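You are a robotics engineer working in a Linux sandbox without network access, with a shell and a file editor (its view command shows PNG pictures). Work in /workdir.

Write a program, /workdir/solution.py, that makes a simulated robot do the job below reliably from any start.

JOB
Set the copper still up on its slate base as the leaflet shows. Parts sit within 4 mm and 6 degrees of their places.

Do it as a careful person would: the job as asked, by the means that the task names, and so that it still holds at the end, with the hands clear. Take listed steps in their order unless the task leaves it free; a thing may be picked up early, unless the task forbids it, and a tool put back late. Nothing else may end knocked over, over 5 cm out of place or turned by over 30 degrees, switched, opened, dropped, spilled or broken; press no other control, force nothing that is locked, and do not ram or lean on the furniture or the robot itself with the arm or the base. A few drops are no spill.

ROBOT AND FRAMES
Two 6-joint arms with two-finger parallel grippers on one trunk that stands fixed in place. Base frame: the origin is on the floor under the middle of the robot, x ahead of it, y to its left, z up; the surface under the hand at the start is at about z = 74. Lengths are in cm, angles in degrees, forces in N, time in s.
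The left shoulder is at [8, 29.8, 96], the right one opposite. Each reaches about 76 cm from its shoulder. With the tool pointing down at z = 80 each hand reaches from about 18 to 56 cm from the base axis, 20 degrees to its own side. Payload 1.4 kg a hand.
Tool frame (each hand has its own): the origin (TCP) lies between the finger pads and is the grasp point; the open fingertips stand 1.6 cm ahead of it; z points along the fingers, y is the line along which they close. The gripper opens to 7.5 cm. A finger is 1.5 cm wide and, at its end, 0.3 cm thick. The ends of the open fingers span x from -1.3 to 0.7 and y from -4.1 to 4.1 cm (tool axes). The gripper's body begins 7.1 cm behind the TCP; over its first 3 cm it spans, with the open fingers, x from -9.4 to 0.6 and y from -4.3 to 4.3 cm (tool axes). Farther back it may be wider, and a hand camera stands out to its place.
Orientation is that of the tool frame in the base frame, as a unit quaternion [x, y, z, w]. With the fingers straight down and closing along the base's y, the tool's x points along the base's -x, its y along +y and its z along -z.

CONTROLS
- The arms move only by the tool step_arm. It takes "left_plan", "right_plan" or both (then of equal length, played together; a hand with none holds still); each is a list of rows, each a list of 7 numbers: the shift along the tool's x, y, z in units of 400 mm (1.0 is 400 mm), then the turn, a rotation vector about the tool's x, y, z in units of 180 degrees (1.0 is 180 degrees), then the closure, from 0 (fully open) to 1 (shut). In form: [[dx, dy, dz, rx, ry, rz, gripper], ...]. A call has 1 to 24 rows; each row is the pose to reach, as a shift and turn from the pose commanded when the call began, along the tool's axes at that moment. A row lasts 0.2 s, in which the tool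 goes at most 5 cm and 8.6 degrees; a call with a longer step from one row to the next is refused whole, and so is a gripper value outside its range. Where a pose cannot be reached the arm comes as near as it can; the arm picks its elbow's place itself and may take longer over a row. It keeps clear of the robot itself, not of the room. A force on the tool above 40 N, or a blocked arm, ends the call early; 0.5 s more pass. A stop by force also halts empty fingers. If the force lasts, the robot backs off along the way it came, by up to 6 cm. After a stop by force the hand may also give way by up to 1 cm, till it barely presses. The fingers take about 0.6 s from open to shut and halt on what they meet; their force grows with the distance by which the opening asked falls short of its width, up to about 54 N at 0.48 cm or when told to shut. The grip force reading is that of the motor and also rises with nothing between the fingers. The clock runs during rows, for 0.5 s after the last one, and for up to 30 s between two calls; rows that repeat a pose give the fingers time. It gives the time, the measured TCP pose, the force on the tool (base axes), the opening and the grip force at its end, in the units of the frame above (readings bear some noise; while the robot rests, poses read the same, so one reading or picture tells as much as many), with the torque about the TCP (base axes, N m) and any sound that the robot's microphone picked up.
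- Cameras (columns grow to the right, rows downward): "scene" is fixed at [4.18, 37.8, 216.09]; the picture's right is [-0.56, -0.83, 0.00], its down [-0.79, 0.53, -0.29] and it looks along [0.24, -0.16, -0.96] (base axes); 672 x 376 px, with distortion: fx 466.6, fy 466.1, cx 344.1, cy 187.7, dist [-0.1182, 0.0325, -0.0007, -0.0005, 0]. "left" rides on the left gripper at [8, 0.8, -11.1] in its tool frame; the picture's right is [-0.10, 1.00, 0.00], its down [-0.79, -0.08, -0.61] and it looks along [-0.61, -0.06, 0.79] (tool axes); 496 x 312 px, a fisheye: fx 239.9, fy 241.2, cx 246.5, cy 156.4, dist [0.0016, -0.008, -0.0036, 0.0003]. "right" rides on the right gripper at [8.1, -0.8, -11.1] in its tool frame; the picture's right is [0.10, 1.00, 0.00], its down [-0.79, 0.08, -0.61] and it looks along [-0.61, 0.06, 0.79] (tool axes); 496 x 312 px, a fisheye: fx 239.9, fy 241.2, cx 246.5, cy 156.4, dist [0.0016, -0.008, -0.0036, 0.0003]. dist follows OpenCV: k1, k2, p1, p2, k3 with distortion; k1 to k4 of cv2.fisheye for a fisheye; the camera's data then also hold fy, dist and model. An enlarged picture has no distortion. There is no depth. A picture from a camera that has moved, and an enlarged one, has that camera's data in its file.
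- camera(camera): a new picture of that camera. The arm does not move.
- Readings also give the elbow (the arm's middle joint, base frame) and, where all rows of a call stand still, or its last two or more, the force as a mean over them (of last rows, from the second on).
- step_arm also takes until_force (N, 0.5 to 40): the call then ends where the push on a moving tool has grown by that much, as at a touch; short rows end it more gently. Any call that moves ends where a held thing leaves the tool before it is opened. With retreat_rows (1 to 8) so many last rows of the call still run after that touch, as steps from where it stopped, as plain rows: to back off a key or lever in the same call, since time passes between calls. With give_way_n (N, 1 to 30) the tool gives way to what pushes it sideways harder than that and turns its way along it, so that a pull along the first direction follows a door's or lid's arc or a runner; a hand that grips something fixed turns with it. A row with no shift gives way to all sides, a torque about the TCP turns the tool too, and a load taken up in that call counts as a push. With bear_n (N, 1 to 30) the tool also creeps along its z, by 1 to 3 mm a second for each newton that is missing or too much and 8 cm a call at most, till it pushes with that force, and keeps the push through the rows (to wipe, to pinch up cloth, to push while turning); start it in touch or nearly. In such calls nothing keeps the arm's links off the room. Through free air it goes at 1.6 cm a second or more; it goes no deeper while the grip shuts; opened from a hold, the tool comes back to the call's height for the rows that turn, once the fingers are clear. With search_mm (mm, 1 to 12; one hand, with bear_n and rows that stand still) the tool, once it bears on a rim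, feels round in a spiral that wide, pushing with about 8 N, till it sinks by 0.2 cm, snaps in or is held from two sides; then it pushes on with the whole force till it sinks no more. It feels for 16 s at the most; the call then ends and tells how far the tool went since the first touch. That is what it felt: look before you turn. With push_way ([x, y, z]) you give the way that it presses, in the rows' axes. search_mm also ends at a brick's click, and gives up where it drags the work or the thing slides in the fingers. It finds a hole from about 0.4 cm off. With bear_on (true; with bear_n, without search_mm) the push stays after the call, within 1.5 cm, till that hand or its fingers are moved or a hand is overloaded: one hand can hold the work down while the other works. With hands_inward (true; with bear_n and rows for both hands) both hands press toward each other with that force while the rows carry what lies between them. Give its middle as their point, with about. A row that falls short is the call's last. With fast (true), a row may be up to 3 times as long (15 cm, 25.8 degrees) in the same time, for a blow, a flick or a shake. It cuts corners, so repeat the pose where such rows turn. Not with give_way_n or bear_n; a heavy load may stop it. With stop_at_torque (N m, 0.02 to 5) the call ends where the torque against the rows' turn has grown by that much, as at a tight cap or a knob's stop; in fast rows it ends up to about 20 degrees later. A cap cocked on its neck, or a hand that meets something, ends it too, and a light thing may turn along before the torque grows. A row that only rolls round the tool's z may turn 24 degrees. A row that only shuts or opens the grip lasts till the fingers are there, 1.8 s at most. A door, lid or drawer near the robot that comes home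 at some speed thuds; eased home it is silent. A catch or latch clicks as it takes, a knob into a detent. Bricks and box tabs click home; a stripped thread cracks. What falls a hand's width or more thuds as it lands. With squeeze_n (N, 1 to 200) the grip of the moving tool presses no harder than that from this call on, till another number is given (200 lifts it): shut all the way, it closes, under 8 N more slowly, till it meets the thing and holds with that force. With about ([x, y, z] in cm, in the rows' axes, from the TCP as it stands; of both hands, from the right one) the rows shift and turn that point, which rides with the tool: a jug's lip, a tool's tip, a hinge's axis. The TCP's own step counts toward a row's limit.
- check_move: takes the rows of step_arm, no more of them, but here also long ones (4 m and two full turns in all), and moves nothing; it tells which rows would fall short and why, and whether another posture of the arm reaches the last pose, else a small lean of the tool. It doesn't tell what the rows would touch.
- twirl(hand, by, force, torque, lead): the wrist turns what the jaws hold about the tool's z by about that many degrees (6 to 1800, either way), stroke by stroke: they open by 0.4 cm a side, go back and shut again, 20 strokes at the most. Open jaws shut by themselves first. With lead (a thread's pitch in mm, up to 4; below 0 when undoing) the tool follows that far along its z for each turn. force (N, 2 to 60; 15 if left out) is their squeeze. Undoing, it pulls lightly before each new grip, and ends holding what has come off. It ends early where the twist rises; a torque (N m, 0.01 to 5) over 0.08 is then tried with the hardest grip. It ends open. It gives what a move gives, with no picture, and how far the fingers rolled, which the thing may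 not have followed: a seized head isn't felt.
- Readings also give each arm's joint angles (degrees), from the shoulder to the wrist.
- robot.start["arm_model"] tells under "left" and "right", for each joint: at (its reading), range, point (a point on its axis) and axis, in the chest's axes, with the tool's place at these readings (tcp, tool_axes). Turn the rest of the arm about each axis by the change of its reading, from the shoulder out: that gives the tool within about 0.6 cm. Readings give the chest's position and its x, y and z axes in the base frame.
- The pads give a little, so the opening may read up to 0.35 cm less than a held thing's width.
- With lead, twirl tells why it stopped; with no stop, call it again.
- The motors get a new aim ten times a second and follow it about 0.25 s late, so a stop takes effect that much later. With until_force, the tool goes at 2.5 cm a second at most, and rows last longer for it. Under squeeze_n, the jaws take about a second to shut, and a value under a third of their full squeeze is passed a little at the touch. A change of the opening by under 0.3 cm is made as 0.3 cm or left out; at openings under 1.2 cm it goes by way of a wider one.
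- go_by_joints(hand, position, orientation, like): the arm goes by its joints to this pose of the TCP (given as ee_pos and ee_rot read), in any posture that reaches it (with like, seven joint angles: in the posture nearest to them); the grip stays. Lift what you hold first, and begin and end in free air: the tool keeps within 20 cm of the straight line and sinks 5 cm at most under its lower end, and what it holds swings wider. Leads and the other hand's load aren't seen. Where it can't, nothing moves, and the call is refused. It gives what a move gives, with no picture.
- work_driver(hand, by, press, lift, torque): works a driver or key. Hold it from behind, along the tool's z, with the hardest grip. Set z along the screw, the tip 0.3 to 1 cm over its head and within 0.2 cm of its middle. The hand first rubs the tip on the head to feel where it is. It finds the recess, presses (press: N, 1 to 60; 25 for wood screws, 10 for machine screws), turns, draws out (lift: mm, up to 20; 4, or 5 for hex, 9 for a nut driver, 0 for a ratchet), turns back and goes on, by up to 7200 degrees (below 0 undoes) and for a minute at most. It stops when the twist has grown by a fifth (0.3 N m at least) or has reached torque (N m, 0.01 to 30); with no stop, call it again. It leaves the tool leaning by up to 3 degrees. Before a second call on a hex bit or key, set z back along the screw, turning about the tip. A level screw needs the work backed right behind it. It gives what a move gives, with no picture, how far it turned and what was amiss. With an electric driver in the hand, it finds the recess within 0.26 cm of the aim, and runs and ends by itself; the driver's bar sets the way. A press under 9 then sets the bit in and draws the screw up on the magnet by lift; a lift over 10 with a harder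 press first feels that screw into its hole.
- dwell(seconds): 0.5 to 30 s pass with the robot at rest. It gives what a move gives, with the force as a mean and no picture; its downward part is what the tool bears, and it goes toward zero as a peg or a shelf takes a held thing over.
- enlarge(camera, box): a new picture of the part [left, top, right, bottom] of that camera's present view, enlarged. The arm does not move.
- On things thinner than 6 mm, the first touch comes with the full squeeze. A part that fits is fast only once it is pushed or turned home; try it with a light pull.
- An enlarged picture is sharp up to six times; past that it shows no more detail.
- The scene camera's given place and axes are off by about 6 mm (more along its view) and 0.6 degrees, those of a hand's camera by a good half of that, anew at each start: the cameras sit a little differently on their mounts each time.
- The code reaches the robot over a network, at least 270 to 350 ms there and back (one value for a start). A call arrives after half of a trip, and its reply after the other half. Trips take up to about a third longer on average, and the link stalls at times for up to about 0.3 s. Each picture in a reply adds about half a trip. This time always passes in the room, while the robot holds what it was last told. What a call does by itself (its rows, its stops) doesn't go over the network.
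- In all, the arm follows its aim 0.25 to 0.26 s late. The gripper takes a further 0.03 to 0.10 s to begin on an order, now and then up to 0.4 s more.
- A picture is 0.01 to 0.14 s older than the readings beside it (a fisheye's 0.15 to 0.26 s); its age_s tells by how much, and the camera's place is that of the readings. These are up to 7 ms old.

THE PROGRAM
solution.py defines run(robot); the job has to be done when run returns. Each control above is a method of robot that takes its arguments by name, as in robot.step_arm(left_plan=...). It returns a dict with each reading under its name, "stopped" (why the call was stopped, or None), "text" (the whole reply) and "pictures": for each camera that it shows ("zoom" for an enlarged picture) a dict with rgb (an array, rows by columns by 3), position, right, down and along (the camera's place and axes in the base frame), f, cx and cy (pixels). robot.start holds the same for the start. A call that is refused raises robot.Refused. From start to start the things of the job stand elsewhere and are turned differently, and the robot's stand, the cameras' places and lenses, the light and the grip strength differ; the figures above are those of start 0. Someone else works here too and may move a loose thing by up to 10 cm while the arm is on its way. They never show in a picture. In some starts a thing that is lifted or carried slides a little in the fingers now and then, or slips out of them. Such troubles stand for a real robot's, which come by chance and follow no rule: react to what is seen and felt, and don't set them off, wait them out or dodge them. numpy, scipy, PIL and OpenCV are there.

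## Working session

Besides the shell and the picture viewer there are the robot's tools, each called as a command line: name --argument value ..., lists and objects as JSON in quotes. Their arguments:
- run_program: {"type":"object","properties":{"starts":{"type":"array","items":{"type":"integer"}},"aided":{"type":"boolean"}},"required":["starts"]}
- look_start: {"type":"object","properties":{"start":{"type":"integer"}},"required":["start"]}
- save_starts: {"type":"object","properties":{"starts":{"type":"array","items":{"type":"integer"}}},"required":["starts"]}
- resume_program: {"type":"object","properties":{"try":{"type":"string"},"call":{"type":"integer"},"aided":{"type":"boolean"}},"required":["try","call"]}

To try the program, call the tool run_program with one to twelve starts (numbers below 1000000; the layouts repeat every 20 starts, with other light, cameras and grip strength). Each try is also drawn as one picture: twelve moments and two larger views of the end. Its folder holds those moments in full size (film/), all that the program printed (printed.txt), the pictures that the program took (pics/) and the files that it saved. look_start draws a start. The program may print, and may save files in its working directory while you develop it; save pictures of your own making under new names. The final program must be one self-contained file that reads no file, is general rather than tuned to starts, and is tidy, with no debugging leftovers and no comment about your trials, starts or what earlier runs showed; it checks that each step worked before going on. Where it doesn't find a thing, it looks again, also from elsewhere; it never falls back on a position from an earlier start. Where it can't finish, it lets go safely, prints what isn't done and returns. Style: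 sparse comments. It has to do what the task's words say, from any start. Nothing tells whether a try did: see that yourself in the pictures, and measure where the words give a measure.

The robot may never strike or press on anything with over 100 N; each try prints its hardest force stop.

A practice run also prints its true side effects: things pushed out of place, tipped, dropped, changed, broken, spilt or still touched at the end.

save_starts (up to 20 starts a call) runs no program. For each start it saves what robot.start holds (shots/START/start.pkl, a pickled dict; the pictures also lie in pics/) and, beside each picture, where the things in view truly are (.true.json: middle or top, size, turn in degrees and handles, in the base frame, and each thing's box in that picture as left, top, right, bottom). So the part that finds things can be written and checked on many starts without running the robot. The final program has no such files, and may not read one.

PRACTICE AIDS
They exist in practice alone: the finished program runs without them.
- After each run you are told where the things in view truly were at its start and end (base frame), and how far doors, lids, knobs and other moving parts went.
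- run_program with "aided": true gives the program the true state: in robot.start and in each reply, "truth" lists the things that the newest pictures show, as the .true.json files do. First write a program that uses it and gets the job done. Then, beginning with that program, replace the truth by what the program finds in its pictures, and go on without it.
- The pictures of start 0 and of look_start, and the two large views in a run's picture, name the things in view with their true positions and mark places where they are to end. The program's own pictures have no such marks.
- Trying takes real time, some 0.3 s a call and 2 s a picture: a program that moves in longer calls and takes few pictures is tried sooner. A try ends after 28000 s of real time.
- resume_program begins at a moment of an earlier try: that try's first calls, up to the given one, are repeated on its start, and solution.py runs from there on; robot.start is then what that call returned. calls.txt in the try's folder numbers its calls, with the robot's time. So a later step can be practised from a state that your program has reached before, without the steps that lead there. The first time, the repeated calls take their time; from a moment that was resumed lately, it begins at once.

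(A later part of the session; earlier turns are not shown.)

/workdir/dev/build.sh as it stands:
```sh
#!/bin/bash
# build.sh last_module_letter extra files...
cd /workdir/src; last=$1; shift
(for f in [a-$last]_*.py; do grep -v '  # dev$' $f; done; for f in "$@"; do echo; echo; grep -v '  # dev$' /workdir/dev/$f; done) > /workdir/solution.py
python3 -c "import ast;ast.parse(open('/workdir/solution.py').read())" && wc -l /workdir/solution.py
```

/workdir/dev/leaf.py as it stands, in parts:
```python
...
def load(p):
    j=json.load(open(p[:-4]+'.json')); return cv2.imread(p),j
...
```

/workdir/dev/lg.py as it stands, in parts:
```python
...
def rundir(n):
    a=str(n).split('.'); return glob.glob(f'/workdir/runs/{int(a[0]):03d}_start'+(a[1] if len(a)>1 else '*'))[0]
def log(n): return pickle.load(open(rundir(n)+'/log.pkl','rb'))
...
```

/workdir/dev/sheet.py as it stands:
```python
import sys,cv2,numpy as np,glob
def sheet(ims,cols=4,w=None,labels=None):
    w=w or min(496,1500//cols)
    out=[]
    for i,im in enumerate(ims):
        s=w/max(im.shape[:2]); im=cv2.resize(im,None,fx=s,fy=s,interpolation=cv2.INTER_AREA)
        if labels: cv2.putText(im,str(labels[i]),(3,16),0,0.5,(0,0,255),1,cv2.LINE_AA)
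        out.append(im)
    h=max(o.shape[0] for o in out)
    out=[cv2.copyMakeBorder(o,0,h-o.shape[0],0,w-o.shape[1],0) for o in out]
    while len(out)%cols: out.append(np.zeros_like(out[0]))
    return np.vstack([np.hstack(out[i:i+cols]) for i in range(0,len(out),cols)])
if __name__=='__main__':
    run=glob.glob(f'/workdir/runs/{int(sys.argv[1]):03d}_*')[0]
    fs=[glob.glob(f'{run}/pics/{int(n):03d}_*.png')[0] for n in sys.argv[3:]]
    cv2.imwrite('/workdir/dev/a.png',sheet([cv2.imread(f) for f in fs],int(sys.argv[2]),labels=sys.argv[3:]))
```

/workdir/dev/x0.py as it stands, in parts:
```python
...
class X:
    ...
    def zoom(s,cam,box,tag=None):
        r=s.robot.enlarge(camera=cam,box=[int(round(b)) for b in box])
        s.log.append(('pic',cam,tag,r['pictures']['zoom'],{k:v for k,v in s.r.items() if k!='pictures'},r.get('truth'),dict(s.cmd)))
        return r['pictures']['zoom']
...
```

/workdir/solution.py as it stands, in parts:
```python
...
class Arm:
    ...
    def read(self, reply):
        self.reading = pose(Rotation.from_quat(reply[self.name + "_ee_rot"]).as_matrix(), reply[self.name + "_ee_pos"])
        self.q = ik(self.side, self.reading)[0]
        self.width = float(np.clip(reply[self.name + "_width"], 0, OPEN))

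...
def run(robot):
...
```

```bash
cd /workdir; cat src/h_plan.py src/j_move.py; cat dev/rec.py dev/e7.py dev/names.py dev/lg.py dev/vis.py
```

```text
from g_see import *  # dev


# ---------------------------------------------------------------- choosing grasps

TURNS = turn(2, rad(np.arange(0, 360, 10)))


def opening(width):
    return min(round(2 * width) / 2 + 2, OPEN)


def clearance(tools, side, width, cloud):
    """The least distance between the hand, at each of its poses, and some points."""
    least = [np.zeros(0)]
    for k in range(0, len(tools), 100):
        P = apply(inv(tools[k:k + 100]), cloud).reshape(-1, 3).astype(np.float32)
        least.append(np.min([h.distance(P) for h in hand_hulls(side, width)], 0).reshape(-1, len(cloud)).min(1))
    return np.concatenate(least)


def spigots(name):
    return np.array([[-6.5, 0, 3.3], [6.5, 0, 0]] if name == "pipe" else [[0.0, 0, 0]])


def way_out(tool):
    """Upward, as far as that leaves the pads in their planes."""
    y = tool[..., :3, 1]
    return unit(UP - y * y[..., 2:])


@lru_cache(maxsize=None)
def grasps(name):
    """Tool poses in the part's axes, by kind and by turn about the part, with each kind's width and cost."""
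    kinds = []
    tilts = np.arange(-50, 81, 5)
    for height, width, cost in GRIPS[name]:
        G, cost = shift([0, 0, height]) @ aim(0, rad(tilts)), cost + np.abs(tilts - 35) / 25
        if name == "pipe":
            G, cost = (shift([-6.5, 0, 0]) @ TURNS[:, None] @ G).reshape(-1, 4, 4), np.tile(cost, len(TURNS))
        kinds.append((G, width, cost))
    if name == "pipe":
        roll, heading, tilt = rad(np.mgrid[-80:81:10, 0:181:180, -45:66:10]).reshape(3, -1)
        for k in (1, 2):
            x, _, z = NECK[k + 1] - NECK[k]
            G = shift((NECK[k] + NECK[k + 1]) / 2) @ turn(1, np.arctan2(-z, x)) @ turn(0, roll) @ aim(heading, tilt)
            kinds.append((G, 1.2, 2 * (k - 1) + np.abs(roll)))
    rows = []
    for G, width, cost in kinds:
        G = G @ shift(-PAD)
        x, y, z = np.moveaxis(apply(turn(1, rad(37.6)) @ shift([-8, 0, 11.1]) @ inv(G), spigots(name)), -1, 0)
        unseen = np.maximum(np.abs(np.arctan2(x, z)) - rad(28), np.abs(np.arctan2(y, z)) - rad(48)).clip(0).sum(1)
        skin = SHAPES[name].skin
        ok = (clearance(G, 1, opening(width), skin) > 0.25) & (clearance(G, 1, width, skin) > -0.15)
        rows.append((G[ok], np.full(ok.sum(), width), (cost + 6 * unseen)[ok]))
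    G, width, cost = map(np.concatenate, zip(*rows))
    return (G[:, None] if name == "pipe" else TURNS @ G[:, None]), width, cost


def rise(name, G):
    """How far the hand must draw back from a grasp to be well clear of the part."""
    return np.maximum(SHAPES[name].high[2] - G[..., 2, 3] + 4.0, 4.0)


class Site:
    """A pose at which a part is taken up or put down, with what it rests on there."""

    def __init__(self, support, T, sink=0.0, free=0.0):
        self.support, self.T, self.sink, self.free, self.beside = support, T, sink, free, None

    @property
    def world(self):
        return self.support.world @ self.T if self.support else self.T


class Span(Site):
    """The pipe's seat, from the dome's neck to the coil's cup."""

    def __init__(self, dome, coil):
        super().__init__(dome, None, *STEPS["pipe"][2:])
        self.beside = coil

    @property
    def world(self):
        ends = np.array([apply(self.support.world, STEPS["pipe"][1]), apply(self.beside.world, [0, 0, 8.8])])
        x, y, z = ends[1] - ends[0]
        dip = np.arctan2(-z, np.hypot(x, y)) - np.arctan2(3.3, 13)
        return shift(ends.mean(0)) @ turn(2, np.arctan2(y, x)) @ turn(1, dip) @ shift(-spigots("pipe").mean(0))


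def fold(name, cost):
    """The cost of each grasp if the part may be turned about its axis; tripods are best set as the leaflet has them."""
    least = cost.min(-1, keepdims=True) + np.zeros(cost.shape)
    if "tripod" in name:
        return np.minimum(least + 3, np.min([np.roll(cost, k, -1) for k in (0, 12, 24)], 0))
    return least


class Planner(Bench):
    def seat(self, part):
        if part.name == "pipe":
            return Span(self.things["dome"], self.things["coil"])
        support, at, sink, free = STEPS[part.name]
        return Site(self.things[support], shift(at), sink, free)

    def effort(self, arm, part, site, G, width, least=3):
        """What it costs the arm to have the part at the site with each of the grasps G."""
        tools = (site.world @ G).reshape(-1, 4, 4)
        q, room = arm.solve(tools)
        ok = np.flatnonzero(room > least)
        cost = np.full(len(tools), np.inf)
        if len(ok):
            above = np.maximum(rise(part.name, G).ravel()[ok], site.free + 2.5)
            room[ok] = np.minimum(room[ok], arm.solve(shift(above[:, None] * UP) @ tools[ok])[1] + 2)
        near = site.support if site.support and site.support.name in STEPS else None
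        around = self.room(arm, (part, near))
        for w in np.unique(width):
            k = np.flatnonzero((room > least) & (np.broadcast_to(width, G.shape[:-2]).ravel() == w))
            if len(k):
                cost[k] = 6 * np.exp(-room[k] / 7) + around.arm_crowding(arm, q[k], hand_points(arm.side, opening(w)))
                k = k[cost[k] < HIT]
            if near and len(k):
                cloud = near.shape.skin[near.shape.skin[:, 2] > near.shape.high[2] - (9 if near.name == "pipe" else 1)]
                clear = clearance(tools[k], arm.side, opening(w), apply(near.world, cloud))
                cost[k] += HIT * (clear < 0.15) + 3 * (0.6 - clear).clip(0)
        return np.where(cost < HIT, cost, np.inf).reshape(G.shape[:-2])

    def efforts(self, part, site):
        G, width, _ = grasps(part.name)
        return np.array([self.effort(arm, part, site, G, width[:, None]) for arm in self.arms])

    def spots(self, part, count):
        """Free places on the table where a part can stand."""
        taken = self.room(None, (part,)).tops > TABLE + 0.1
        free = cv2.distanceTransform((~taken).astype(np.uint8), cv2.DIST_L2, 5) * CELL
        points = self.rng.uniform([28, -45, TABLE], [60, 45, TABLE], (400, 3))
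        merit = (free[cell(points)] - part.shape.high[0] - 2.5).clip(None, 5)
        merit[merit < 0] = -np.inf
        found = []
        while len(found) < count and np.isfinite(merit.max()):
            found.append(points[np.argmax(merit - 0.1 * np.abs(points[:, 1]))])
            merit[norm(points - found[-1], axis=1) < 10] = -np.inf
        return [Site(None, shift(p)) for p in found]

    def vacant(self, part, site):
        cloud = apply(site.world, part.shape.skin)
        return self.room(None, (part, site.support)).crowding(cloud + 0.5 * UP) < HIT

    def stations(self, part):
        """Where a part can wait for another grasp: stems go into a hole, the pipe swings round on its post."""
        rest, block = self.things["rest"], self.things["block"]
        if part.name == "pipe":
            sites = [Site(rest, shift([-6.5, 0, 0.4]) @ T @ shift([6.5, 0, 0]), 1, 1) for T in TURNS[::3]]
        elif part.name in STEMS:
            stem = STEMS[part.name]
            sites = [Site(block, shift([-7, 0, 2 - stem]), stem, stem), Site(rest, shift([-6.5, 0, 4.7 - stem]), stem, stem)]
        else:
            return self.spots(part, 6)
        return [s for s in sites if s.support.known and self.vacant(part, s) and apply(s.world, spigots(part.name))[:, 0].min() > 24]

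    def plan(self, part, goals):
        """The cost of getting the part to one of the goals with each grasp, and from each site on the way."""
        own = grasps(part.name)[2][:, None]
        value = np.min([fold(part.name, self.efforts(part, goal)) for goal in goals], 0) + own
        stations = self.stations(part)
        tables = [self.efforts(part, site) for site in stations]
        onward = []
        for _ in range(2):
            onward = [(table + value).min() + 10 for table in tables]
            value = np.min([value, *[fold(part.name, table) + own + cost for table, cost in zip(tables, onward)]], 0)
        return value, [(goal, 0) for goal in goals] + list(zip(stations, onward))
from h_plan import *  # dev


# ---------------------------------------------------------------- taking up and putting down

class Lost(Stopped):
    """A thing isn't where it was."""

    def __init__(self, thing):
        super().__init__(f"the {thing.name} is not where it was")
        self.thing = thing


def offset(name, T, goal):
    """How far a part is off a goal: sideways and upward at its spigots, and its lean in degrees."""
    d = apply(inv(goal) @ T, spigots(name)) - spigots(name)
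    return norm(d[:, :2], axis=1).max(), d[:, 2].max(), angle(T[:3, 2], goal[:3, 2])


class Worker(Planner):
    def below(self, site):
        """What a site rests on, from the table up."""
        things = [site.beside, site.support]
        for thing in things:
            if thing and thing.name in self.seated and self.seat(thing).support not in things:
                things.append(self.seat(thing).support)
        return [thing for thing in things[::-1] if thing]

    def watch(self, arm, part, site, margin=1.0):
        """Looks at a part together with the place where it is to be."""
        middles = [part.middle, *apply(site.world, spigots(part.name))]
        points = np.vstack([apply(part.world, part.shape.corners), *[ball(p, 3.0) for p in middles]])
        points = np.vstack([ball(p, margin) for p in points[::5]])
        for _ in range(2):
            seen = self.look(arm, points, *self.below(site), part)
            if seen[part] and (not site.support or any(seen[thing] for thing in self.below(site))):
                return seen
        raise Lost(site.support if seen[part] else part)

    def pick(self, arm, part, site, G, width):
        note("pick", part.name, arm.name, G)  # dev
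        self.park(self.other(arm))
        arm.grip(opening(width))
        out = way_out(part.world @ G) * rise(part.name, G)
        self.travel(arm, arm.solve(shift(out) @ part.world @ G)[0], settle=True)
        part.loosen(doubt(0.2, 0.5, 0.1, 0.02))
        self.watch(arm, part, site, 3.0)
        if norm(gap(arm.tool(), shift(out) @ part.world @ G)[3:]) > 0.4:
            arm.glide(shift(out) @ part.world @ G)
            self.watch(arm, part, site)
        for _ in range(4):
            arm.glide(part.world @ G)
            self.watch(arm, part, site)
            note("approach", gap(arm.tool(), part.world @ G))  # dev
            if norm(gap(arm.tool(), part.world @ G)[3:]) < 0.15:
                break
        arm.grip(min(width + 0.8, OPEN))
        arm.grip(0)
        note("closed", arm.width, width)  # dev
        if abs(arm.width + 0.1 - width) > 0.5:
            arm.grip(opening(width))
            arm.glide(shift(out) @ arm.tool())
            raise Lost(part)
        part.pass_to(arm)
        part.loosen(np.r_[rad([2, 2, 2]), 0.1, 0.15, 0.1])
        self.seated.discard(part.name)
        self.width = width
        arm.glide(shift((site.free + 3) * UP) @ arm.tool())
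        self.watch(arm, part, Site(None, part.world))

    def place(self, arm, site, spin):
        part = arm.load
        note("place", part.name, arm.name, site)  # dev

        def tool_at(height):
            return site.world @ shift(height * UP) @ spin @ inv(part.T)

        def check():
            part.loosen(0.05 * SLIDE)
            self.watch(arm, part, site)
            note("offset", offset(part.name, part.world, site.world @ spin))  # dev
            return offset(part.name, part.world, site.world @ spin)

        def hover(height, tolerance):
            for _ in range(5):
                arm.glide(tool_at(height))
                aside, above, lean = check()
                if aside < tolerance and lean < 1.5 and abs(above - height) < 0.3:
                    return

        self.travel(arm, arm.solve(tool_at(site.free + 2.5))[0], settle=True)
        part.loosen(0.5 * SLIDE)
        self.watch(arm, part, site, 2.5)
        hover(site.free + 1.2, 0.4)
        for height in np.arange(site.free + 0.4, site.sink + 1, -2.5):
            hover(height, 0.15)
        for _ in range(3):
            hover(site.sink + 0.35, 0.06)
            for height in np.linspace(site.sink, 0.08, int(site.sink / 2) + 2)[1:]:
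                arm.glide(tool_at(height), 0.2)
                aside, above, lean = check()
            if 0.25 < above < site.sink - 0.2:
                arm.glide(tool_at(0.05), 0.2)
                aside, above, lean = check()
            if above < max(0.3, site.sink / 2):
                break
        else:
            hover(site.free + 2.5, 0.4)
            raise Stopped(f"the {part.name} would not go in")
        G = inv(part.T)
        part.pass_to(None)
        part.loosen(doubt(1.5, 1.5, 0.08, 0.15))
        arm.grip(min(self.width + 0.6, OPEN))
        arm.grip(opening(self.width))
        arm.glide(shift(way_out(arm.tool()) * rise(part.name, G)) @ arm.tool())
        self.watch(arm, part, site)
        aside, above, lean = offset(part.name, part.world, site.world @ spin)
        note("placed", part.name, aside, above, lean)  # dev
        return aside < 0.3 and abs(above) < 0.25 and lean < 4

    def transfer(self, part, goals):
        """Brings a part to one of the goals, by way of stations if need be."""
        here = self.sites.get(part.name) or Site(None, part.world)
        value, options = self.plan(part, goals)
        if not part.holder:
            G, width, _ = grasps(part.name)
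            cost = self.efforts(part, Site(here.support, inv(here.support.world) @ part.world if here.support else part.world, here.sink, here.free)) + value
            if not np.isfinite(cost.min()):
                raise Stopped(f"no grasp will do for the {part.name}")
            k, kind, around = np.unravel_index(cost.argmin(), cost.shape)
            note("plan", part.name, cost.min())  # dev
            self.pick(self.arms[k], part, here, G[kind, around], width[kind])
        arm = part.holder
        spins = TURNS[:1] if part.name == "pipe" else TURNS
        odd = 3 * (np.arange(len(spins)) % 12 > 0) * ("tripod" in part.name)
        cost = np.array([self.effort(arm, part, site, spins @ inv(part.T), self.width, 0) + onward + odd for site, onward in options])
        if not np.isfinite(cost.min()):
            raise Stopped(f"there is nowhere to put the {part.name}")
        k, spin = np.unravel_index(cost.argmin(), cost.shape)
        self.sites[part.name] = options[k][0]
        return self.place(arm, options[k][0], spins[spin]) and options[k][0] in goals
from names import *  # dev
import pickle,time,traceback
if 'HOOK' not in globals():
    HOOK=[]
    def note(*a): [h(*a) for h in HOOK]
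class Rec:
    """logs all that passes"""
    def __init__(s,robot):
        s.r=robot; s.start=robot.start; s.Refused=robot.Refused; s.f=open('log.pkl','wb'); s.txt=open('log.txt','w'); s.n=0; s.np=0; s.t=0; s.truth=robot.start.get('truth'); HOOK[:]=[s.note]; s.line=''
        s.put('start',{k:v for k,v in robot.start.items()})
    def put(s,*a): pickle.dump(a,s.f); s.f.flush()
    def say(s,x): s.txt.write(x+'\n'); s.txt.flush()
    def step_arm(s,**k):
        r=s.r.step_arm(**k); s.n+=1; s.t=r.get('t',0); s.put('step',s.n,k,{a:b for a,b in r.items() if a not in('pictures',)})
        if r['stopped']: s.say(f"  STOP call {s.n}: {r['stopped']}")
        if 'sound' in r.get('text','').lower() or 'heard' in r.get('text','').lower(): s.say('  SOUND '+' '.join(l for l in r['text'].split('\n') if 'sound' in l.lower() or 'heard' in l.lower())[:100])
        return r
    def enlarge(s,**k):
        r=s.r.enlarge(**k); s.n+=1; s.np+=1; z=dict(r['pictures']['zoom']); s.truth=r.get('truth')
        z['rgb']=cv2.imencode('.jpg',z['rgb'][...,::-1],[1,97,cv2.IMWRITE_JPEG_SAMPLING_FACTOR,cv2.IMWRITE_JPEG_SAMPLING_FACTOR_444])[1]; s.put('pic',s.np,k,z,s.truth); return r
    def note(s,k,*a):
        f=lambda v:' '.join(f'{x:.2f}' for x in np.ravel(v))
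        if k=='see': s.line+=f' {a[0][:6]}:{a[2]*100:.0f}'+(f'({a[1]*100:.0f})' if a[1]!=a[2] else '')
        elif k=='looked':
            b,arm=a; s.put('state',s.np,dict(arm=arm.name,q=arm.q,e=arm.e,width=arm.width,cam=arm.camera(),tool=arm.tool(),tools={x.name:(x.tool(),x.width) for x in b.arms},things={n:t.world for n,t in b.things.items() if t.known},line=s.line))
            s.say(f'   p{s.np} c{s.n}{s.line}'); s.line=''
        elif k=='pick': s.say(f'PICK {a[0]} {a[1]} tilt {angle(a[2][:3,2],-UP):.0f} t={s.t:.0f} c{s.n} cpu {time.process_time():.0f}')
        elif k=='place': s.say(f'PLACE {a[0]} {a[1]} on {a[2].support and a[2].support.name} t={s.t:.0f} c{s.n}')
        elif k=='approach': s.say('     appr '+f(a[0][3:]))
        else: s.say('     '+k+' '+' '.join(x if isinstance(x,str) else f(x) for x in a))
from rec import *  # dev
def run(robot):
    R=Rec(robot); b=Worker(R); b.seated=set(); b.sites={}
    def know(force=None):
        for n,T in truth_poses(R.truth).items():
            t=b.things[n]
            if n in b.seated or t.holder: continue
            if not t.known or n==force or (norm(t.T[:3,3]-T[:3,3])>3 and n not in b.sites): t.put(T,doubt(.1,1,.1,.05)); R.say('KNOW '+n)
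    know()
    x=np.arange(CELLS[0])[:,None]*CELL; y=np.arange(CELLS[1])*CELL-90
    b.ground[:]=TABLE+np.clip(np.minimum(x-68,y-18)*3,0,30)
    for a in b.arms: b.park(a)
    for a in b.arms:
        b.gauge(a)
        for tx,ty,d in [(55,3,50),(55,3,42),(36,4,42),(64,4,42)]+[(tx,ty*a.side+4,42) for tx,ty in ((64,24),(64,48),(36,48),(36,24))]:
            p=np.array([tx,ty,76.]); c,q=b.vantage(a,p,d,55,floor=94); b.travel(a,q); R.put('tile',tx,ty,d)
            pic=a.enlarge(ball(p,17+(d-42))); know()
            for n in ('base','pot','rest','block','tall tripod','column','bucket'):
                if b.things[n].known: b.see(a,pic,b.things[n])
            note('looked',b,a)
        b.park(a)
    b.sites['pipe']=Site(b.things['rest'],shift([0,0,.4]),1,1)
    for n in STEPS:
        p=b.things[n]; ok=False
        for k in range(5):
            try:
                ok=b.transfer(p,[b.seat(p)])
                if ok: break
            except Lost as e:
                R.say(f'LOST {e}'); a=p.holder or b.arms[int(np.argmin([norm(x.tool()[:3,3]-p.middle) for x in b.arms]))]
                if p.holder and a.width>.5: continue
                if p.holder: p.pass_to(None)
                a.enlarge(ball(p.middle,25)); know(e.thing.name)
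            except Stopped as e:
                R.say(f'STOPPED {e}')
                if 'no grasp' in str(e) or 'nowhere' in str(e): break
            except Exception: R.say(traceback.format_exc()); break
        if not ok: print('failed',n); return
        b.seated.add(n)
    for a in b.arms: b.park(a)
    print('done',R.t,time.process_time())
import sys; sys.path.insert(0,'/workdir/src')  # dev
from j_move import *  # dev
NAMES={'slate base':'base','pipe rest':'rest','parts block':'block','spirit burner':'burner','blue bottle':'bottle','bottle funnel':'funnel','low tripod':'low tripod','tall tripod':'tall tripod','copper pot':'pot','cooling bucket':'bucket','steam plate':'steam plate','cooling coil':'coil','copper column':'column','lavender basket':'basket','copper dome':'dome','swan-neck pipe':'pipe','dial thermometer':'thermometer'}
def truth_poses(tr):
    out={}
    for t in tr:
        if t['name'] in NAMES and t['tilt']<3: out[NAMES[t['name']]]=shift([*t['centre'][:2],t['foot_top_z'][0]])@turn(2,rad(t['yaw']))
    if 'pipe' in out and 'rest' not in out: out['rest']=shift([0,0,-.4])@out['pipe']
    if 'rest' in out and 'pipe' not in out: out['pipe']=shift([0,0,.4])@out['rest']
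    return out
import pickle,glob,sys
sys.path.insert(0,'/workdir/dev')
from sheet import sheet
import cv2,numpy as np
def rundir(n):
    a=str(n).split('.'); return glob.glob(f'/workdir/runs/{int(a[0]):03d}_start'+(a[1] if len(a)>1 else '*'))[0]
def log(n): return pickle.load(open(rundir(n)+'/log.pkl','rb'))
def pics(n): return [e for e in log(n) if e[0]=='pic']
def show(ims,cols=3,labels=None,name='a',w=None): cv2.imwrite(f'/workdir/dev/{name}.png',sheet([np.ascontiguousarray(i[...,::-1]) for i in ims],cols,w=w,labels=labels))
if __name__=='__main__':
    P=pics(sys.argv[1]); ix=[int(a) for a in sys.argv[3:]] or range(len(P))
    show([P[i][3]['rgb'] for i in ix],int(sys.argv[2]),[f'{i} {P[i][2]}' for i in ix])
from lg import *
sys.path.insert(0,'/workdir/src')
from c_match import *
np.set_printoptions(precision=2,suppress=True,linewidth=200)
def rot(v): return Rotation.from_rotvec(v).as_matrix()
E={'left':(rot(np.radians([4.5,2.1,-2.1])),np.array([0,.4,-.9])),'right':(rot(np.radians([-.4,-2.2,.3])),np.array([-.2,.3,-.1]))}
def cam0(e):
    p=e[3];h=e[1];C=np.array([p['right'],p['down'],p['along']]);tcp=np.array(e[4][h+'_ee_pos'])
    return pose(E[h][0]@C.T, tcp+E[h][1]+E[h][0]@(p['position']-tcp))
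def draw(pic,items,k=1,blockers=(),flip=False,im=None,col=(255,0,0),step=5):
    if im is None: im=cv2.resize(pic.rgb.astype('u1'),None,fx=k,fy=k,interpolation=cv2.INTER_CUBIC)
    for shape,T in items:
        for u in pic.contour(shape,T,blockers,step/k)[0]: cv2.circle(im,tuple((((u+.5)*k-.5)*16).astype(int)),10,col,-1,cv2.LINE_AA,4)
    return im[::-1,::-1] if flip else im
def true_pose(e,name):
    T={t['name']:t for t in e[5]}
    if name in('heat','cool'):
        b=T['slate base']; return shift([*b['centre'][:2],74])@turn(2,rad(b['yaw']))@shift([6.5 if name=='cool' else -6.5,0,0])
    if name not in T: return None
    t=T[name]; return shift([*t['centre'][:2],74])@turn(2,rad(t['yaw']))
```

```bash
cd /workdir/dev && ./build.sh j names.py rec.py e7.py
```

```text
1377 /workdir/solution.py
```

run_program --starts '[1,2,7,9]' --aided true

```text
start 1: the program ran to its end; ended at 1430 s after 689 calls; force stops 0; side effects: still basket is still touched; still pot does not stay where it was left; still plate does not stay where it was left; still tripod does not stay where it was left; still basket does not stay where it was left; still column does not stay where it was left; picture: runs/014_start1/film.png
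truly, at the start (base frame, cm): slate base middle [58.5, 4.8, 75.2], turned -93.0 degrees; spirit burner middle [30.5, 43.3, 75.8], turned 124.0 degrees; low tripod middle [41.3, 39.4, 76.7], turned 119.0 degrees; copper pot middle [62.6, 25.8, 77.3], turned -82.0 degrees; steam plate middle [26.3, 16.9, 75.3], turned 150.0 degrees; copper column middle [57.6, 41.2, 76.9], turned -91.0 degrees; lavender basket middle [29.4, -9.6, 76.2], turned 123.0 degrees; copper dome middle [50.3, 58.3, 76.9], turned 22.0 degrees; blue bottle middle [51.9, -42.4, 76.7], turned -110.0 degrees; bottle funnel middle [45.1, -6.6, 75.6], turned 84.0 degrees; tall tripod middle [54.0, -31.0, 78.9], turned -147.0 degrees; cooling bucket middle [54.5, -18.1, 77.5], turned -53.0 degrees; cooling coil middle [43.0, -32.7, 78.9], turned 68.0 degrees; swan-neck pipe middle [41.6, 7.3, 78.0], turned -105.0 degrees; dial thermometer middle [43.6, -13.2, 75.3], turned 155.0 degrees; parts block middle [34.0, -25.0, 75.0], turned -90.0 degrees
truly, at the end (base frame, cm): slate base middle [58.5, 4.8, 75.2], turned -93.0 degrees; spirit burner middle [58.8, 11.2, 77.6], turned 0.0 degrees; low tripod middle [59.2, 11.1, 79.0], turned 28.0 degrees; copper pot middle [60.1, 10.7, 84.2], turned -101.0 degrees; steam plate middle [60.5, 10.5, 87.4], turned -150.0 degrees; copper column middle [60.9, 10.3, 89.5], turned -124.0 degrees; lavender basket middle [61.9, 10.0, 94.2], turned -151.0 degrees; copper dome middle [50.3, 58.3, 76.9], turned 22.0 degrees; blue bottle middle [58.1, -1.8, 78.5], turned -92.0 degrees; bottle funnel middle [58.2, -1.7, 81.8], turned 47.0 degrees; tall tripod middle [58.1, -1.7, 80.7], turned -92.0 degrees; cooling bucket middle [58.1, -1.8, 88.4], turned -13.0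 degrees; cooling coil middle [58.2, -1.8, 88.9], turned 167.0 degrees; swan-neck pipe middle [41.6, 7.3, 78.0], turned -105.0 degrees; dial thermometer middle [43.6, -13.2, 75.3], turned 155.0 degrees; leaflet middle [80.7, 25.7, 87.3], turned -88.0 degrees
failed basket

start 2: the program ran to its end; ended at 1201 s after 584 calls; force stops 0; side effects: still basket is still touched; picture: runs/014_start2/film.png
truly, at the start (base frame, cm): slate base middle [51.0, -6.7, 75.2], turned -92.0 degrees; spirit burner middle [31.1, 13.2, 75.8], turned 5.0 degrees; low tripod middle [34.2, 21.4, 76.7], turned -125.0 degrees; copper pot middle [42.3, 34.8, 77.3], turned 122.0 degrees; steam plate middle [46.2, 18.8, 75.3], turned -45.0 degrees; copper column middle [62.6, 28.3, 76.9], turned -56.0 degrees; lavender basket middle [53.6, 32.3, 76.2], turned 41.0 degrees; copper dome middle [28.4, 37.5, 76.9], turned 90.0 degrees; blue bottle middle [40.8, -6.1, 76.7], turned 152.0 degrees; bottle funnel middle [49.4, -48.0, 75.6], turned -174.0 degrees; tall tripod middle [46.0, -34.3, 78.9], turned 113.0 degrees; cooling bucket middle [61.7, -38.5, 77.5], turned -34.0 degrees; cooling coil middle [67.8, -14.0, 78.9], turned -67.0 degrees; swan-neck pipe middle [32.6, -3.0, 78.0], turned -91.0 degrees; dial thermometer middle [55.7, -25.7, 75.3], turned 30.0 degrees; parts block middle [34.0, -30.0, 75.0], turned -90.0 degrees
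truly, at the end (base frame, cm): slate base middle [51.0, -6.7, 75.2], turned -92.0 degrees; spirit burner middle [51.1, -0.2, 77.6], turned -92.0 degrees; low tripod middle [51.1, -0.3, 78.5], turned -92.0 degrees; copper pot middle [51.0, -0.3, 83.8], turned 30.0 degrees; steam plate middle [50.9, -0.3, 87.1], turned -30.0 degrees; copper column middle [51.0, -0.3, 89.2], turned -86.0 degrees; lavender basket middle [54.3, -2.5, 95.8], turned -30.0 degrees; copper dome middle [28.4, 37.5, 76.9], turned 90.0 degrees; blue bottle middle [50.8, -13.2, 78.5], turned 148.0 degrees; bottle funnel middle [50.8, -13.2, 81.8], turned -163.0 degrees; tall tripod middle [50.8, -13.3, 80.7], turned 149.0 degrees; cooling bucket middle [50.7, -13.3, 88.4], turned 5.0 degrees; cooling coil middle [50.8, -13.3, 88.9], turned -100.0 degrees; swan-neck pipe middle [32.6, -3.0, 78.0], turned -91.0 degrees; dial thermometer middle [55.7, -25.7, 75.3], turned 30.0 degrees; pipe rest middle [32.6, -3.0, 76.3], turned -91.0 degrees
failed basket

start 7: the program ran to its end; ended at 1386 s after 692 calls; force stops 0; side effects: none; picture: runs/014_start7/film.png
truly, at the start (base frame, cm): slate base middle [52.9, 2.6, 75.2], turned -71.0 degrees; spirit burner middle [40.4, 31.3, 75.8], turned 110.0 degrees; low tripod middle [57.3, 54.4, 76.7], turned -23.0 degrees; copper pot middle [63.4, 31.8, 77.3], turned 121.0 degrees; steam plate middle [47.9, 27.9, 75.3], turned 84.0 degrees; copper column middle [32.1, 40.1, 76.9], turned 52.0 degrees; lavender basket middle [34.4, 20.5, 76.2], turned -87.0 degrees; copper dome middle [42.3, 42.8, 76.9], turned -158.0 degrees; blue bottle middle [29.4, -11.9, 76.7], turned -73.0 degrees; bottle funnel middle [42.3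, -15.8, 75.6], turned -118.0 degrees; tall tripod middle [52.5, -26.2, 78.9], turned 123.0 degrees; cooling bucket middle [69.8, -21.3, 77.5], turned 44.0 degrees; cooling coil middle [36.7, -42.3, 78.9], turned 166.0 degrees; swan-neck pipe middle [34.5, 1.4, 78.0], turned -86.0 degrees; dial thermometer middle [70.1, -11.4, 75.3], turned 114.0 degrees; parts block middle [34.0, -25.0, 75.0], turned -90.0 degrees
truly, at the end (base frame, cm): slate base middle [52.9, 2.6, 75.2], turned -71.0 degrees; low tripod middle [50.8, 8.7, 78.5], turned -71.0 degrees; copper pot middle [50.8, 8.7, 83.8], turned 102.0 degrees; copper column middle [50.8, 8.6, 89.2], turned 78.0 degrees; lavender basket middle [50.9, 8.5, 91.1], turned 73.0 degrees; copper dome middle [42.3, 42.8, 76.9], turned -158.0 degrees; blue bottle middle [55.0, -3.5, 78.5], turned -150.0 degrees; bottle funnel middle [55.1, -3.5, 81.8], turned -69.0 degrees; tall tripod middle [55.0, -3.6, 80.7], turned 169.0 degrees; cooling bucket middle [55.0, -3.6, 88.4], turned 63.0 degrees; cooling coil middle [55.1, -3.6, 88.9], turned -80.0 degrees; swan-neck pipe middle [34.5, 1.4, 78.0], turned -86.0 degrees; dial thermometer middle [70.1, -11.4, 75.3], turned 114.0 degrees; pipe rest middle [34.5, 1.4, 76.3], turned -86.0 degrees; parts block middle [34.0, -25.0, 75.0], turned -90.0 degrees; leaflet middle [81.4, 34.6, 87.3], turned -91.0 degrees
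failed basket

start 9: the program ran to its end; ended at 1431 s after 729 calls; force stops 0; side effects: none; picture: runs/014_start9/film.png
truly, at the start (base frame, cm): slate base middle [43.2, -1.3, 75.2], turned -81.0 degrees; spirit burner middle [26.4, 36.2, 75.8], turned 86.0 degrees; low tripod middle [56.3, 38.8, 76.7], turned -82.0 degrees; copper pot middle [51.3, 20.2, 77.3], turned -169.0 degrees; steam plate middle [58.1, 30.9, 75.3], turned 8.0 degrees; copper column middle [35.1, 19.2, 76.9], turned 136.0 degrees; lavender basket middle [47.7, 47.2, 76.2], turned 25.0 degrees; copper dome middle [36.3, 31.9, 76.9], turned 7.0 degrees; blue bottle middle [40.1, -33.3, 76.7], turned 97.0 degrees; bottle funnel middle [30.3, -44.5, 75.6], turned 133.0 degrees; tall tripod middle [64.4, -21.9, 78.9], turned 73.0 degrees; cooling bucket middle [41.6, -22.1, 77.5], turned -153.0 degrees; cooling coil middle [29.2, -11.1, 78.9], turned -29.0 degrees; swan-neck pipe middle [30.4, 3.0, 78.0], turned -89.0 degrees; dial thermometer middle [52.5, -47.0, 75.3], turned -178.0 degrees; parts block middle [29.0, -30.0, 75.0], turned -90.0 degrees
truly, at the end (base frame, cm): slate base middle [43.2, -1.3, 75.2], turned -81.0 degrees; spirit burner middle [42.1, 5.2, 77.6], turned 89.0 degrees; low tripod middle [42.2, 5.0, 78.5], turned 157.0 degrees; copper pot middle [42.3, 5.0, 83.8], turned 151.0 degrees; steam plate middle [42.3, 5.0, 87.1], turned -33.0 degrees; copper column middle [42.2, 5.0, 89.2], turned 148.0 degrees; lavender basket middle [42.3, 4.9, 91.1], turned 0.0 degrees; copper dome middle [36.3, 31.9, 76.9], turned 7.0 degrees; blue bottle middle [44.2, -7.7, 78.5], turned 30.0 degrees; bottle funnel middle [44.3, -7.6, 81.8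], turned -129.0 degrees; tall tripod middle [44.2, -7.8, 80.7], turned 159.0 degrees; cooling bucket middle [44.3, -7.9, 88.4], turned -162.0 degrees; cooling coil middle [44.3, -8.0, 88.9], turned -70.0 degrees; swan-neck pipe middle [30.4, 3.0, 78.0], turned -89.0 degrees; dial thermometer middle [52.5, -47.0, 75.3], turned -178.0 degrees; pipe rest middle [30.4, 3.0, 76.3], turned -89.0 degrees
failed basket
```

```bash
cd /workdir/runs; wc -l 014_start7/log.txt; awk 'NR>40' 014_start7/log.txt | cut -c1-150 | head -150
```

```text
34 014_start7/log.txt
```

```bash
cd /workdir/runs; for s in 7 9; do echo == $s; awk '/PICK basket/{f=1} f' 014_start$s/log.txt | cut -c1-150 | head -60; done
```

```text
== 7
== 9
```

```bash
cd /workdir/runs; ls -la 014_start7 | head -30; cat 014_start7/log.txt; cat 014_start7/printed.txt | head; head -20 014_start7/calls.txt; du -sh 014*; df -h /workdir | tail -1
```

```text
total 29220
drwxr-xr-x  4 agent agent     4096 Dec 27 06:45 .
drwxr-xr-x 26 agent agent     4096 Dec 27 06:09 ..
-rw-r--r--  1 agent agent    14272 Jan  1  1970 calls.txt
drwxr-xr-x  2 agent agent     4096 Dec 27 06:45 film
-rw-r--r--  1 agent agent  1381404 Jan  1  1970 film.png
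-rw-r--r--  1 agent agent 28406421 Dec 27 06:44 log.pkl
-rw-r--r--  1 agent agent      415 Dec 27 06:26 log.txt
drwxr-xr-x  2 agent agent    20480 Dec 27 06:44 pics
-rw-r--r--  1 agent agent       14 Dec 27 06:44 printed.txt
-rw-r--r--  1 agent agent    64555 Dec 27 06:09 solution.py
KNOW base
KNOW burner
KNOW low tripod
KNOW pot
KNOW steam plate
KNOW column
KNOW basket
KNOW dome
KNOW bottle
KNOW funnel
KNOW tall tripod
KNOW bucket
KNOW coil
KNOW pipe
KNOW thermometer
KNOW block
KNOW rest
   p2 c5
   p3 c7
   p4 c9
   p5 c11
   p6 c13
   p7 c15
   p8 c17
   p9 c19
   p11 c23
   p12 c25
   p13 c27
   p14 c29
   p15 c31
   p16 c33
   p17 c35
   p18 c37
LOST the tall tripod is not where it was
failed basket
1 2.9 s step_arm
2 6.7 s step_arm
3 7.0 s enlarge
4 11.7 s step_arm
5 12.0 s enlarge
6 13.9 s step_arm
7 14.2 s enlarge
8 16.9 s step_arm
9 17.2 s enlarge
10 20.4 s step_arm
11 20.8 s enlarge
12 23.4 s step_arm
13 23.7 s enlarge
14 26.2 s step_arm
15 26.5 s enlarge
16 29.7 s step_arm
17 30.0 s enlarge
18 33.3 s step_arm
19 33.6 s enlarge
20 37.4 s step_arm
130M	014_start1
122M	014_start2
109M	014_start7
130M	014_start9
/dev/vda        252G  2.5G   79G   4% /
```

```bash
cd /workdir/runs; ls 014_start7/pics | head -8; ls 014_start7/pics | wc -l; cat 014_start7/pics/$(ls 014_start7/pics | grep json | sed -n 5p); cat /workdir/dev/fk7.py; cat /workdir/dev/fake.py
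```

```text
000_left.json
000_left.png
000_right.json
000_right.png
000_scene.json
000_scene.png
004_zoom.json
004_zoom.png
580
{"position": [27.76, 18.37, 113.81], "right": [0.5642, 0.8251, 0.0294], "down": [0.4488, -0.3364, 0.8279], "along": [0.693, -0.454, -0.5601], "f": 377.1, "cx": 238.8, "cy": 368.1, "age_s": 0.239}from fake import *
import os,e7,g_see
os.makedirs('/tmp/w',exist_ok=True); os.chdir('/tmp/w')
g_see.Bench.see=lambda *a:True
g_see.Bench.gauge=lambda *a:True
F=Fake.step_arm
def step(s,**k):
    r=F(s,**k)
    for h in SIDE:
        if h+'_plan' in k:
            if r[h+'_width']<.01: r[h+'_width']=s.r[h+'_width']=s.__dict__.get('w'+h,0)
            else: s.__dict__['w'+h]=r[h+'_width']-.8
    r['t']=s.t; return r
Fake.step_arm=step
for k in sys.argv[1:]:
    r=Fake(int(k)); e7.run(r); print(k,r.n,r.np); os.system("grep -A12 -E 'STOPPED|Trace|LOST' log.txt | grep -v '^   ' | head -12")
# kinematic stand-in for the robot: no pictures
from names import *
import pickle
class Fake:
    Refused=ValueError
    def __init__(s,k):
        s.start=pickle.load(open(f'/workdir/shots/{k}/start.pkl','rb')); s.r={k:v for k,v in s.start.items() if k!='pictures'}; s.t=0; s.n=0; s.np=0
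        s.T={h:pose(Rotation.from_quat(s.r[h+'_ee_rot']).as_matrix(),s.r[h+'_ee_pos']) for h in SIDE}
        s.mount={h:inv(s.T[h])@camera_pose(s.start['pictures'][h]) for h in SIDE}
        import json,glob
        tr={}
        for f in glob.glob(f'/workdir/shots/{k}/pics/*.true.json'):
            j=json.load(open(f)); j=j if isinstance(j,list) else j['things']
            for t in j: tr[t['name']]=t
        s.start['truth']=list(tr.values())
    def step_arm(s,**k):
        for h in SIDE:
            if h+'_plan' not in k: continue
            rows=np.array(k[h+'_plan']); assert 1<=len(rows)<=24
            P=nudge(np.eye(4),np.hstack([rows[:,3:6]*np.pi,rows[:,:3]*40])); d=gap(np.concatenate([[np.eye(4)],P[:-1]]),P)
            assert norm(d[:,3:],axis=1).max()<5 and norm(d[:,:3],axis=1).max()<rad(8.6),d
            q,sl=ik(SIDE[h],s.T[h]@P); assert (sl>0).all() and (q>Q_LO-.01).all() and (q<Q_HI+.01).all(),(np.degrees(q),sl)
            s.T[h]=s.T[h]@P[-1]; s.r[h+'_ee_pos']=s.T[h][:3,3]; s.r[h+'_ee_rot']=Rotation.from_matrix(s.T[h][:3,:3]).as_quat(); s.r[h+'_width']=7.5*(1-rows[-1,6]); s.t+=.2*len(rows)+.8; s.n+=1
        return dict(s.r,stopped=None)
    def enlarge(s,camera,box):
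        C=s.T[camera]@s.mount[camera]; s.np+=1
        return dict(pictures=dict(zoom=dict(rgb=np.zeros((496,496,3),'u1'),position=C[:3,3],right=C[:3,0],down=C[:3,1],along=C[:3,2],f=400,cx=248,cy=248)),truth=s.start['truth'])
```

```bash
cd /workdir/dev && cat > build.sh <<'EOF'
#!/bin/bash
# build.sh last_module_letter extra files...   (no extra files: final build, all dev lines dropped)
cd /workdir/src; last=$1; shift
if [ $# -gt 0 ]; then pat='^(from|import) .*  # dev$'; else pat='  # dev$'; fi
(for f in [a-$last]_*.py; do grep -Ev "$pat" $f; done; for f in "$@"; do echo; echo; grep -Ev "$pat" /workdir/dev/$f; done) > /workdir/solution.py
python3 -c "import ast;ast.parse(open('/workdir/solution.py').read())" && wc -l /workdir/solution.py
EOF
cat > replay.py <<'EOF'
# replays a logged run through a program (same calls assumed)
from lg import *
import os,time
def stream(n):
    f=open(rundir(n)+'/log.pkl','rb')
    while True:
        try: yield pickle.load(f)
        except EOFError: return
class End(BaseException): pass
class Replay:
    Refused=ValueError
    def __init__(s,n):
        s.d=rundir(n); s.L=[e for e in stream(n) if e[0] in('start','step','pic')]; s.start=s.L[0][1]; s.i=0; s.png=sorted(glob.glob(s.d+'/pics/*zoom.png'),key=lambda f:int(os.path.basename(f).split('_')[0]))
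    def nxt(s,k):
        s.i+=1
        if s.i>=len(s.L) or s.L[s.i][0]!=k: raise End(s.i)
        return s.L[s.i]
    def step_arm(s,**k): return s.nxt('step')[3]
    def enlarge(s,**k):
        e=s.nxt('pic'); z=dict(e[3]); z['rgb']=cv2.imread(s.png[e[1]-1])[...,::-1] if e[1]<=len(s.png) else cv2.imdecode(z['rgb'],1)[...,::-1]
        return dict(pictures=dict(zoom=z),truth=e[4])
if __name__=='__main__':
    import importlib; m=importlib.import_module(sys.argv[1])
    for n in sys.argv[2:]:
        r=Replay(n); d=f'/tmp/rp{n}'; os.makedirs(d,exist_ok=True); os.chdir(d)
        try: m.run(r)
        except End as e: print('end',e,len(r.L))
EOF
(timeout 500 python3 replay.py e7 14.7 &  timeout 500 python3 replay.py e7 14.9; wait); wc -l /tmp/rp14.*/log.txt
```

```text
failed basket
failed basket
  579 /tmp/rp14.7/log.txt
  618 /tmp/rp14.9/log.txt
 1197 total
```

```bash
cd /tmp/rp14.7; awk 'NR>17' log.txt | cut -c1-130 | head -130
```

```text
     gauge left 0.93
   p2 c5 base:75 rest:74 tall t:62 bucket:69
   p3 c7 base:79 rest:99 tall t:77 bucket:74
   p4 c9 base:75 rest:81 block:62
   p5 c11 base:77 bucket:70
   p6 c13 base:97 pot:67
   p7 c15 pot:78
   p8 c17 column:71
   p9 c19 base:97 pot:66(55) rest:79 column:65
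     gauge right 0.95
   p11 c23 base:76 pot:72(58) rest:82 bucket:70
   p12 c25 base:79 pot:62
   p13 c27 base:76 rest:72 block:66
   p14 c29 base:78 pot:58
   p15 c31 base:77 tall t:69 bucket:62
   p16 c33 tall t:69
   p17 c35 block:80
   p18 c37 base:94 rest:75 block:81 tall t:64
     plan burner 2.92
PICK burner left tilt 35 t=68 c38 cpu 3
   p19 c41 burner:78
   p20 c43 burner:78
   p21 c45 burner:68
     appr 0.46 -0.06 0.17
   p22 c47 burner:70
     appr 0.08 -0.05 -0.02
     closed 3.47 3.60
   p23 c51 burner:70
PLACE burner left on base t=95 c51
   p24 c54 base:84 burner:69
   p25 c56 base:79 burner:70
     offset 0.29 1.68 0.48
   p26 c58 base:80 burner:70
     offset 0.18 0.97 0.24
   p27 c60 base:80 burner:70
     offset 0.23 0.88 0.53
   p28 c62 base:80 burner:71
     offset 0.24 1.24 0.39
   p29 c64 base:81 burner:70
     offset 0.33 0.86 0.56
   p30 c66 base:79 burner:70
     offset 0.15 1.14 0.13
   p31 c68 base:79 burner:70
     offset 0.28 0.36 0.59
   p32 c70 base:78 burner:71
     offset 0.14 0.22 0.24
   p33 c74 base:74 burner:80
     placed burner 0.06 -0.11 0.32
     plan bottle 0.89
PICK bottle right tilt 35 t=141 c74 cpu 4
   p34 c79 bottle:76
   p35 c81 bottle:77
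   p36 c84 bottle:71
     appr -0.00 -0.21 -0.11
   p37 c86 bottle:72
     appr 0.17 -0.03 -0.00
   p38 c88 bottle:74
     appr 0.10 -0.09 0.09
   p39 c90 bottle:76
     appr 0.13 -0.04 -0.00
     closed 3.08 3.20
   p40 c94 bottle:81
PLACE bottle right on base t=187 c94
   p41 c97 base:84 bottle:76
   p42 c99 base:84 bottle:78
     offset 0.33 2.05 0.48
   p43 c101 base:81 bottle:74
     offset 0.11 1.07 0.16
   p44 c103 base:82 bottle:76
     offset 0.18 0.80 0.25
   p45 c105 base:81 bottle:75
     offset 0.29 0.81 0.36
   p46 c107 base:81 bottle:76
     offset 0.11 1.13 0.28
   p47 c109 base:81 bottle:76
     offset 0.07 1.07 0.06
   p48 c111 base:81 bottle:74
     offset 0.11 0.35 0.60
   p49 c113 base:81 bottle:72
     offset 0.10 0.26 0.33
   p50 c118 base:71 bottle:80
     placed bottle 0.04 -0.05 0.16
     plan funnel 0.22
PICK funnel right tilt 35 t=232 c118 cpu 5
   p51 c121 funnel:70
   p52 c123 funnel:76
   p53 c125 funnel:69
     appr 0.08 -0.07 -0.19
   p54 c127 funnel:70
     appr 0.10 -0.07 -0.09
     closed 3.56 3.70
   p55 c131 funnel:68
PLACE funnel right on bottle t=259 c131
   p56 c134 base:80 bottle:78 funnel:68
   p57 c136 base:86 bottle:83 funnel:72
     offset 0.16 2.19 0.19
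   p58 c138 base:84 bottle:82 funnel:70
     offset 0.18 1.73 0.32
   p59 c140 base:86 bottle:82 funnel:71
     offset 0.14 1.72 0.48
   p60 c142 base:84 bottle:81 funnel:69
     offset 0.24 1.47 0.25
   p61 c144 base:84 bottle:81 funnel:72
     offset 0.06 1.45 0.21
   p62 c146 base:85 bottle:82 funnel:70
     offset 0.11 1.43 0.14
   p63 c148 base:86 bottle:74 funnel:72
     offset 0.20 0.29 0.47
   p64 c150 base:86 bottle:63 funnel:71
     offset 0.07 0.19 0.10
   p65 c154 base:83 bottle:80 funnel:80
     placed funnel 0.25 -0.17 0.26
     plan low tripod 0.99
PICK low tripod left tilt 40 t=302 c154 cpu 7
   p66 c159 low tr:75
   p67 c161 low tr:76
     appr -0.12 -0.13 -0.40
   p68 c163 low tr:77
     appr 0.05 -0.10 -0.24
   p69 c165 low tr:77
     appr -0.23 -0.14 -0.31
   p70 c167 low tr:77
     appr -0.03 0.03 -0.11
     closed 5.82 5.90
   p71 c171 low tr:75
PLACE low tripod left on base t=338 c171
   p72 c174 base:73 low tr:69
   p73 c176 base:82 low tr:72
     offset 0.25 4.52 0.66
   p74 c178 base:81 low tr:73
```

```bash
cd /tmp/rp14.7; grep -E "PICK|PLACE|placed|LOST|STOP|closed" log.txt | cut -c1-100; awk '/PICK basket/{f=1} f' log.txt | cut -c1-130 | head -50
```

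```text
PICK burner left tilt 35 t=68 c38 cpu 3
     closed 3.47 3.60
PLACE burner left on base t=95 c51
     placed burner 0.06 -0.11 0.32
PICK bottle right tilt 35 t=141 c74 cpu 4
     closed 3.08 3.20
PLACE bottle right on base t=187 c94
     placed bottle 0.04 -0.05 0.16
PICK funnel right tilt 35 t=232 c118 cpu 5
     closed 3.56 3.70
PLACE funnel right on bottle t=259 c131
     placed funnel 0.25 -0.17 0.26
PICK low tripod left tilt 40 t=302 c154 cpu 7
     closed 5.82 5.90
PLACE low tripod left on base t=338 c171
     placed low tripod 0.06 0.02 0.16
PICK tall tripod right tilt 40 t=396 c202 cpu 9
     closed 5.85 5.90
PLACE tall tripod right on base t=428 c216
     placed tall tripod 0.02 0.03 0.19
PICK pot left tilt 35 t=530 c273 cpu 13
     closed 5.60 5.70
PLACE pot left on low tripod t=572 c293
     placed pot 0.05 -0.24 0.33
PICK bucket right tilt 50 t=619 c318 cpu 15
     closed 5.66 5.60
PLACE bucket right on tall tripod t=657 c335
LOST the tall tripod is not where it was
PICK bucket right tilt 40 t=701 c360 cpu 17
     closed 5.66 5.60
PLACE bucket right on tall tripod t=733 c377
     placed bucket 0.04 -0.06 0.29
PICK steam plate left tilt 40 t=772 c399 cpu 19
     closed 1.20 1.30
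PLACE steam plate left on pot t=813 c418
     placed steam plate 0.09 0.15 0.43
PICK coil right tilt 50 t=844 c431 cpu 20
     closed 1.74 1.70
PLACE coil right on bucket t=874 c443
     placed coil 0.09 0.03 0.44
PICK column left tilt 35 t=945 c480 cpu 22
     closed 5.57 5.60
PLACE column left on pot t=974 c492
     placed column 0.04 0.11 0.31
PICK basket left tilt 35 t=1016 c513 cpu 24
     closed 1.18 1.30
PLACE basket left on column t=1048 c527
     placed basket 0.05 0.91 0.30
PICK basket left tilt 35 t=1088 c546 cpu 25
     closed 1.18 1.30
PLACE basket left on column t=1124 c563
     placed basket 0.08 0.88 0.62
PICK basket left tilt 35 t=1170 c587 cpu 27
     closed 1.18 1.30
PLACE basket left on column t=1192 c597
     placed basket 0.10 0.93 0.10
PICK basket left tilt 35 t=1235 c618 cpu 29
     closed 1.18 1.30
PLACE basket left on column t=1271 c635
     placed basket 0.13 0.92 0.29
PICK basket left tilt 35 t=1323 c662 cpu 32
     closed 1.18 1.30
PLACE basket left on column t=1346 c672
     placed basket 0.13 0.91 0.21
PICK basket left tilt 35 t=1016 c513 cpu 24
   p216 c517 basket:82
   p217 c519 basket:88
   p218 c521 basket:87
     appr -0.10 0.05 -0.21
   p219 c523 basket:86
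     appr -0.12 0.00 -0.05
     closed 1.18 1.30
   p220 c527 basket:84
PLACE basket left on column t=1048 c527
   p221 c530 base:90 pot:75 column:70 basket:74
   p222 c532 base:98 pot:77 column:71 basket:82
     offset 0.10 5.07 0.53
   p223 c534 base:97 pot:77 column:77 basket:84
     offset 0.03 4.27 0.27
   p224 c536 base:99 pot:75 column:86 basket:83
     offset 0.03 2.85 0.07
   p225 c538 base:99 pot:75 column:84 basket:77
     offset 0.12 1.40 0.22
   p226 c540 base:99 pot:75 column:84 basket:73
     offset 0.12 0.93 0.31
   p227 c542 base:99 pot:73 column:85 basket:71
     offset 0.17 0.90 0.44
   p228 c546 base:99 pot:72 column:80 basket:82
     placed basket 0.05 0.91 0.30
     plan basket 1.17
PICK basket left tilt 35 t=1088 c546 cpu 25
   p229 c550 base:99 pot:76 column:84 basket:80
   p230 c552 base:100 pot:81 column:83 basket:71
     appr 0.05 0.09 0.34
   p231 c554 base:99 pot:80 column:83 basket:75
     appr -0.11 0.19 -0.26
   p232 c556 base:100 pot:80 column:84 basket:73
     appr -0.17 0.07 0.01
   p233 c558 base:100 pot:81 column:84 basket:75
     appr 0.12 0.02 0.08
     closed 1.18 1.30
   p234 c563 basket:81
PLACE basket left on column t=1124 c563
   p235 c565 base:83 pot:73 column:66 basket:73
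   p236 c567 base:86 pot:75 column:69 basket:81
     offset 0.16 4.82 0.65
   p237 c569 base:84 pot:71 column:67 basket:80
     offset 0.08 5.35 0.04
   p238 c571 base:85 pot:75 column:71 basket:81
     offset 0.11 4.52 0.18
   p239 c573 base:82 pot:72 column:69 basket:80
     offset 0.06 4.59 0.10
   p240 c575 base:85 pot:74 column:74 basket:80
     offset 0.04 4.19 0.31
```

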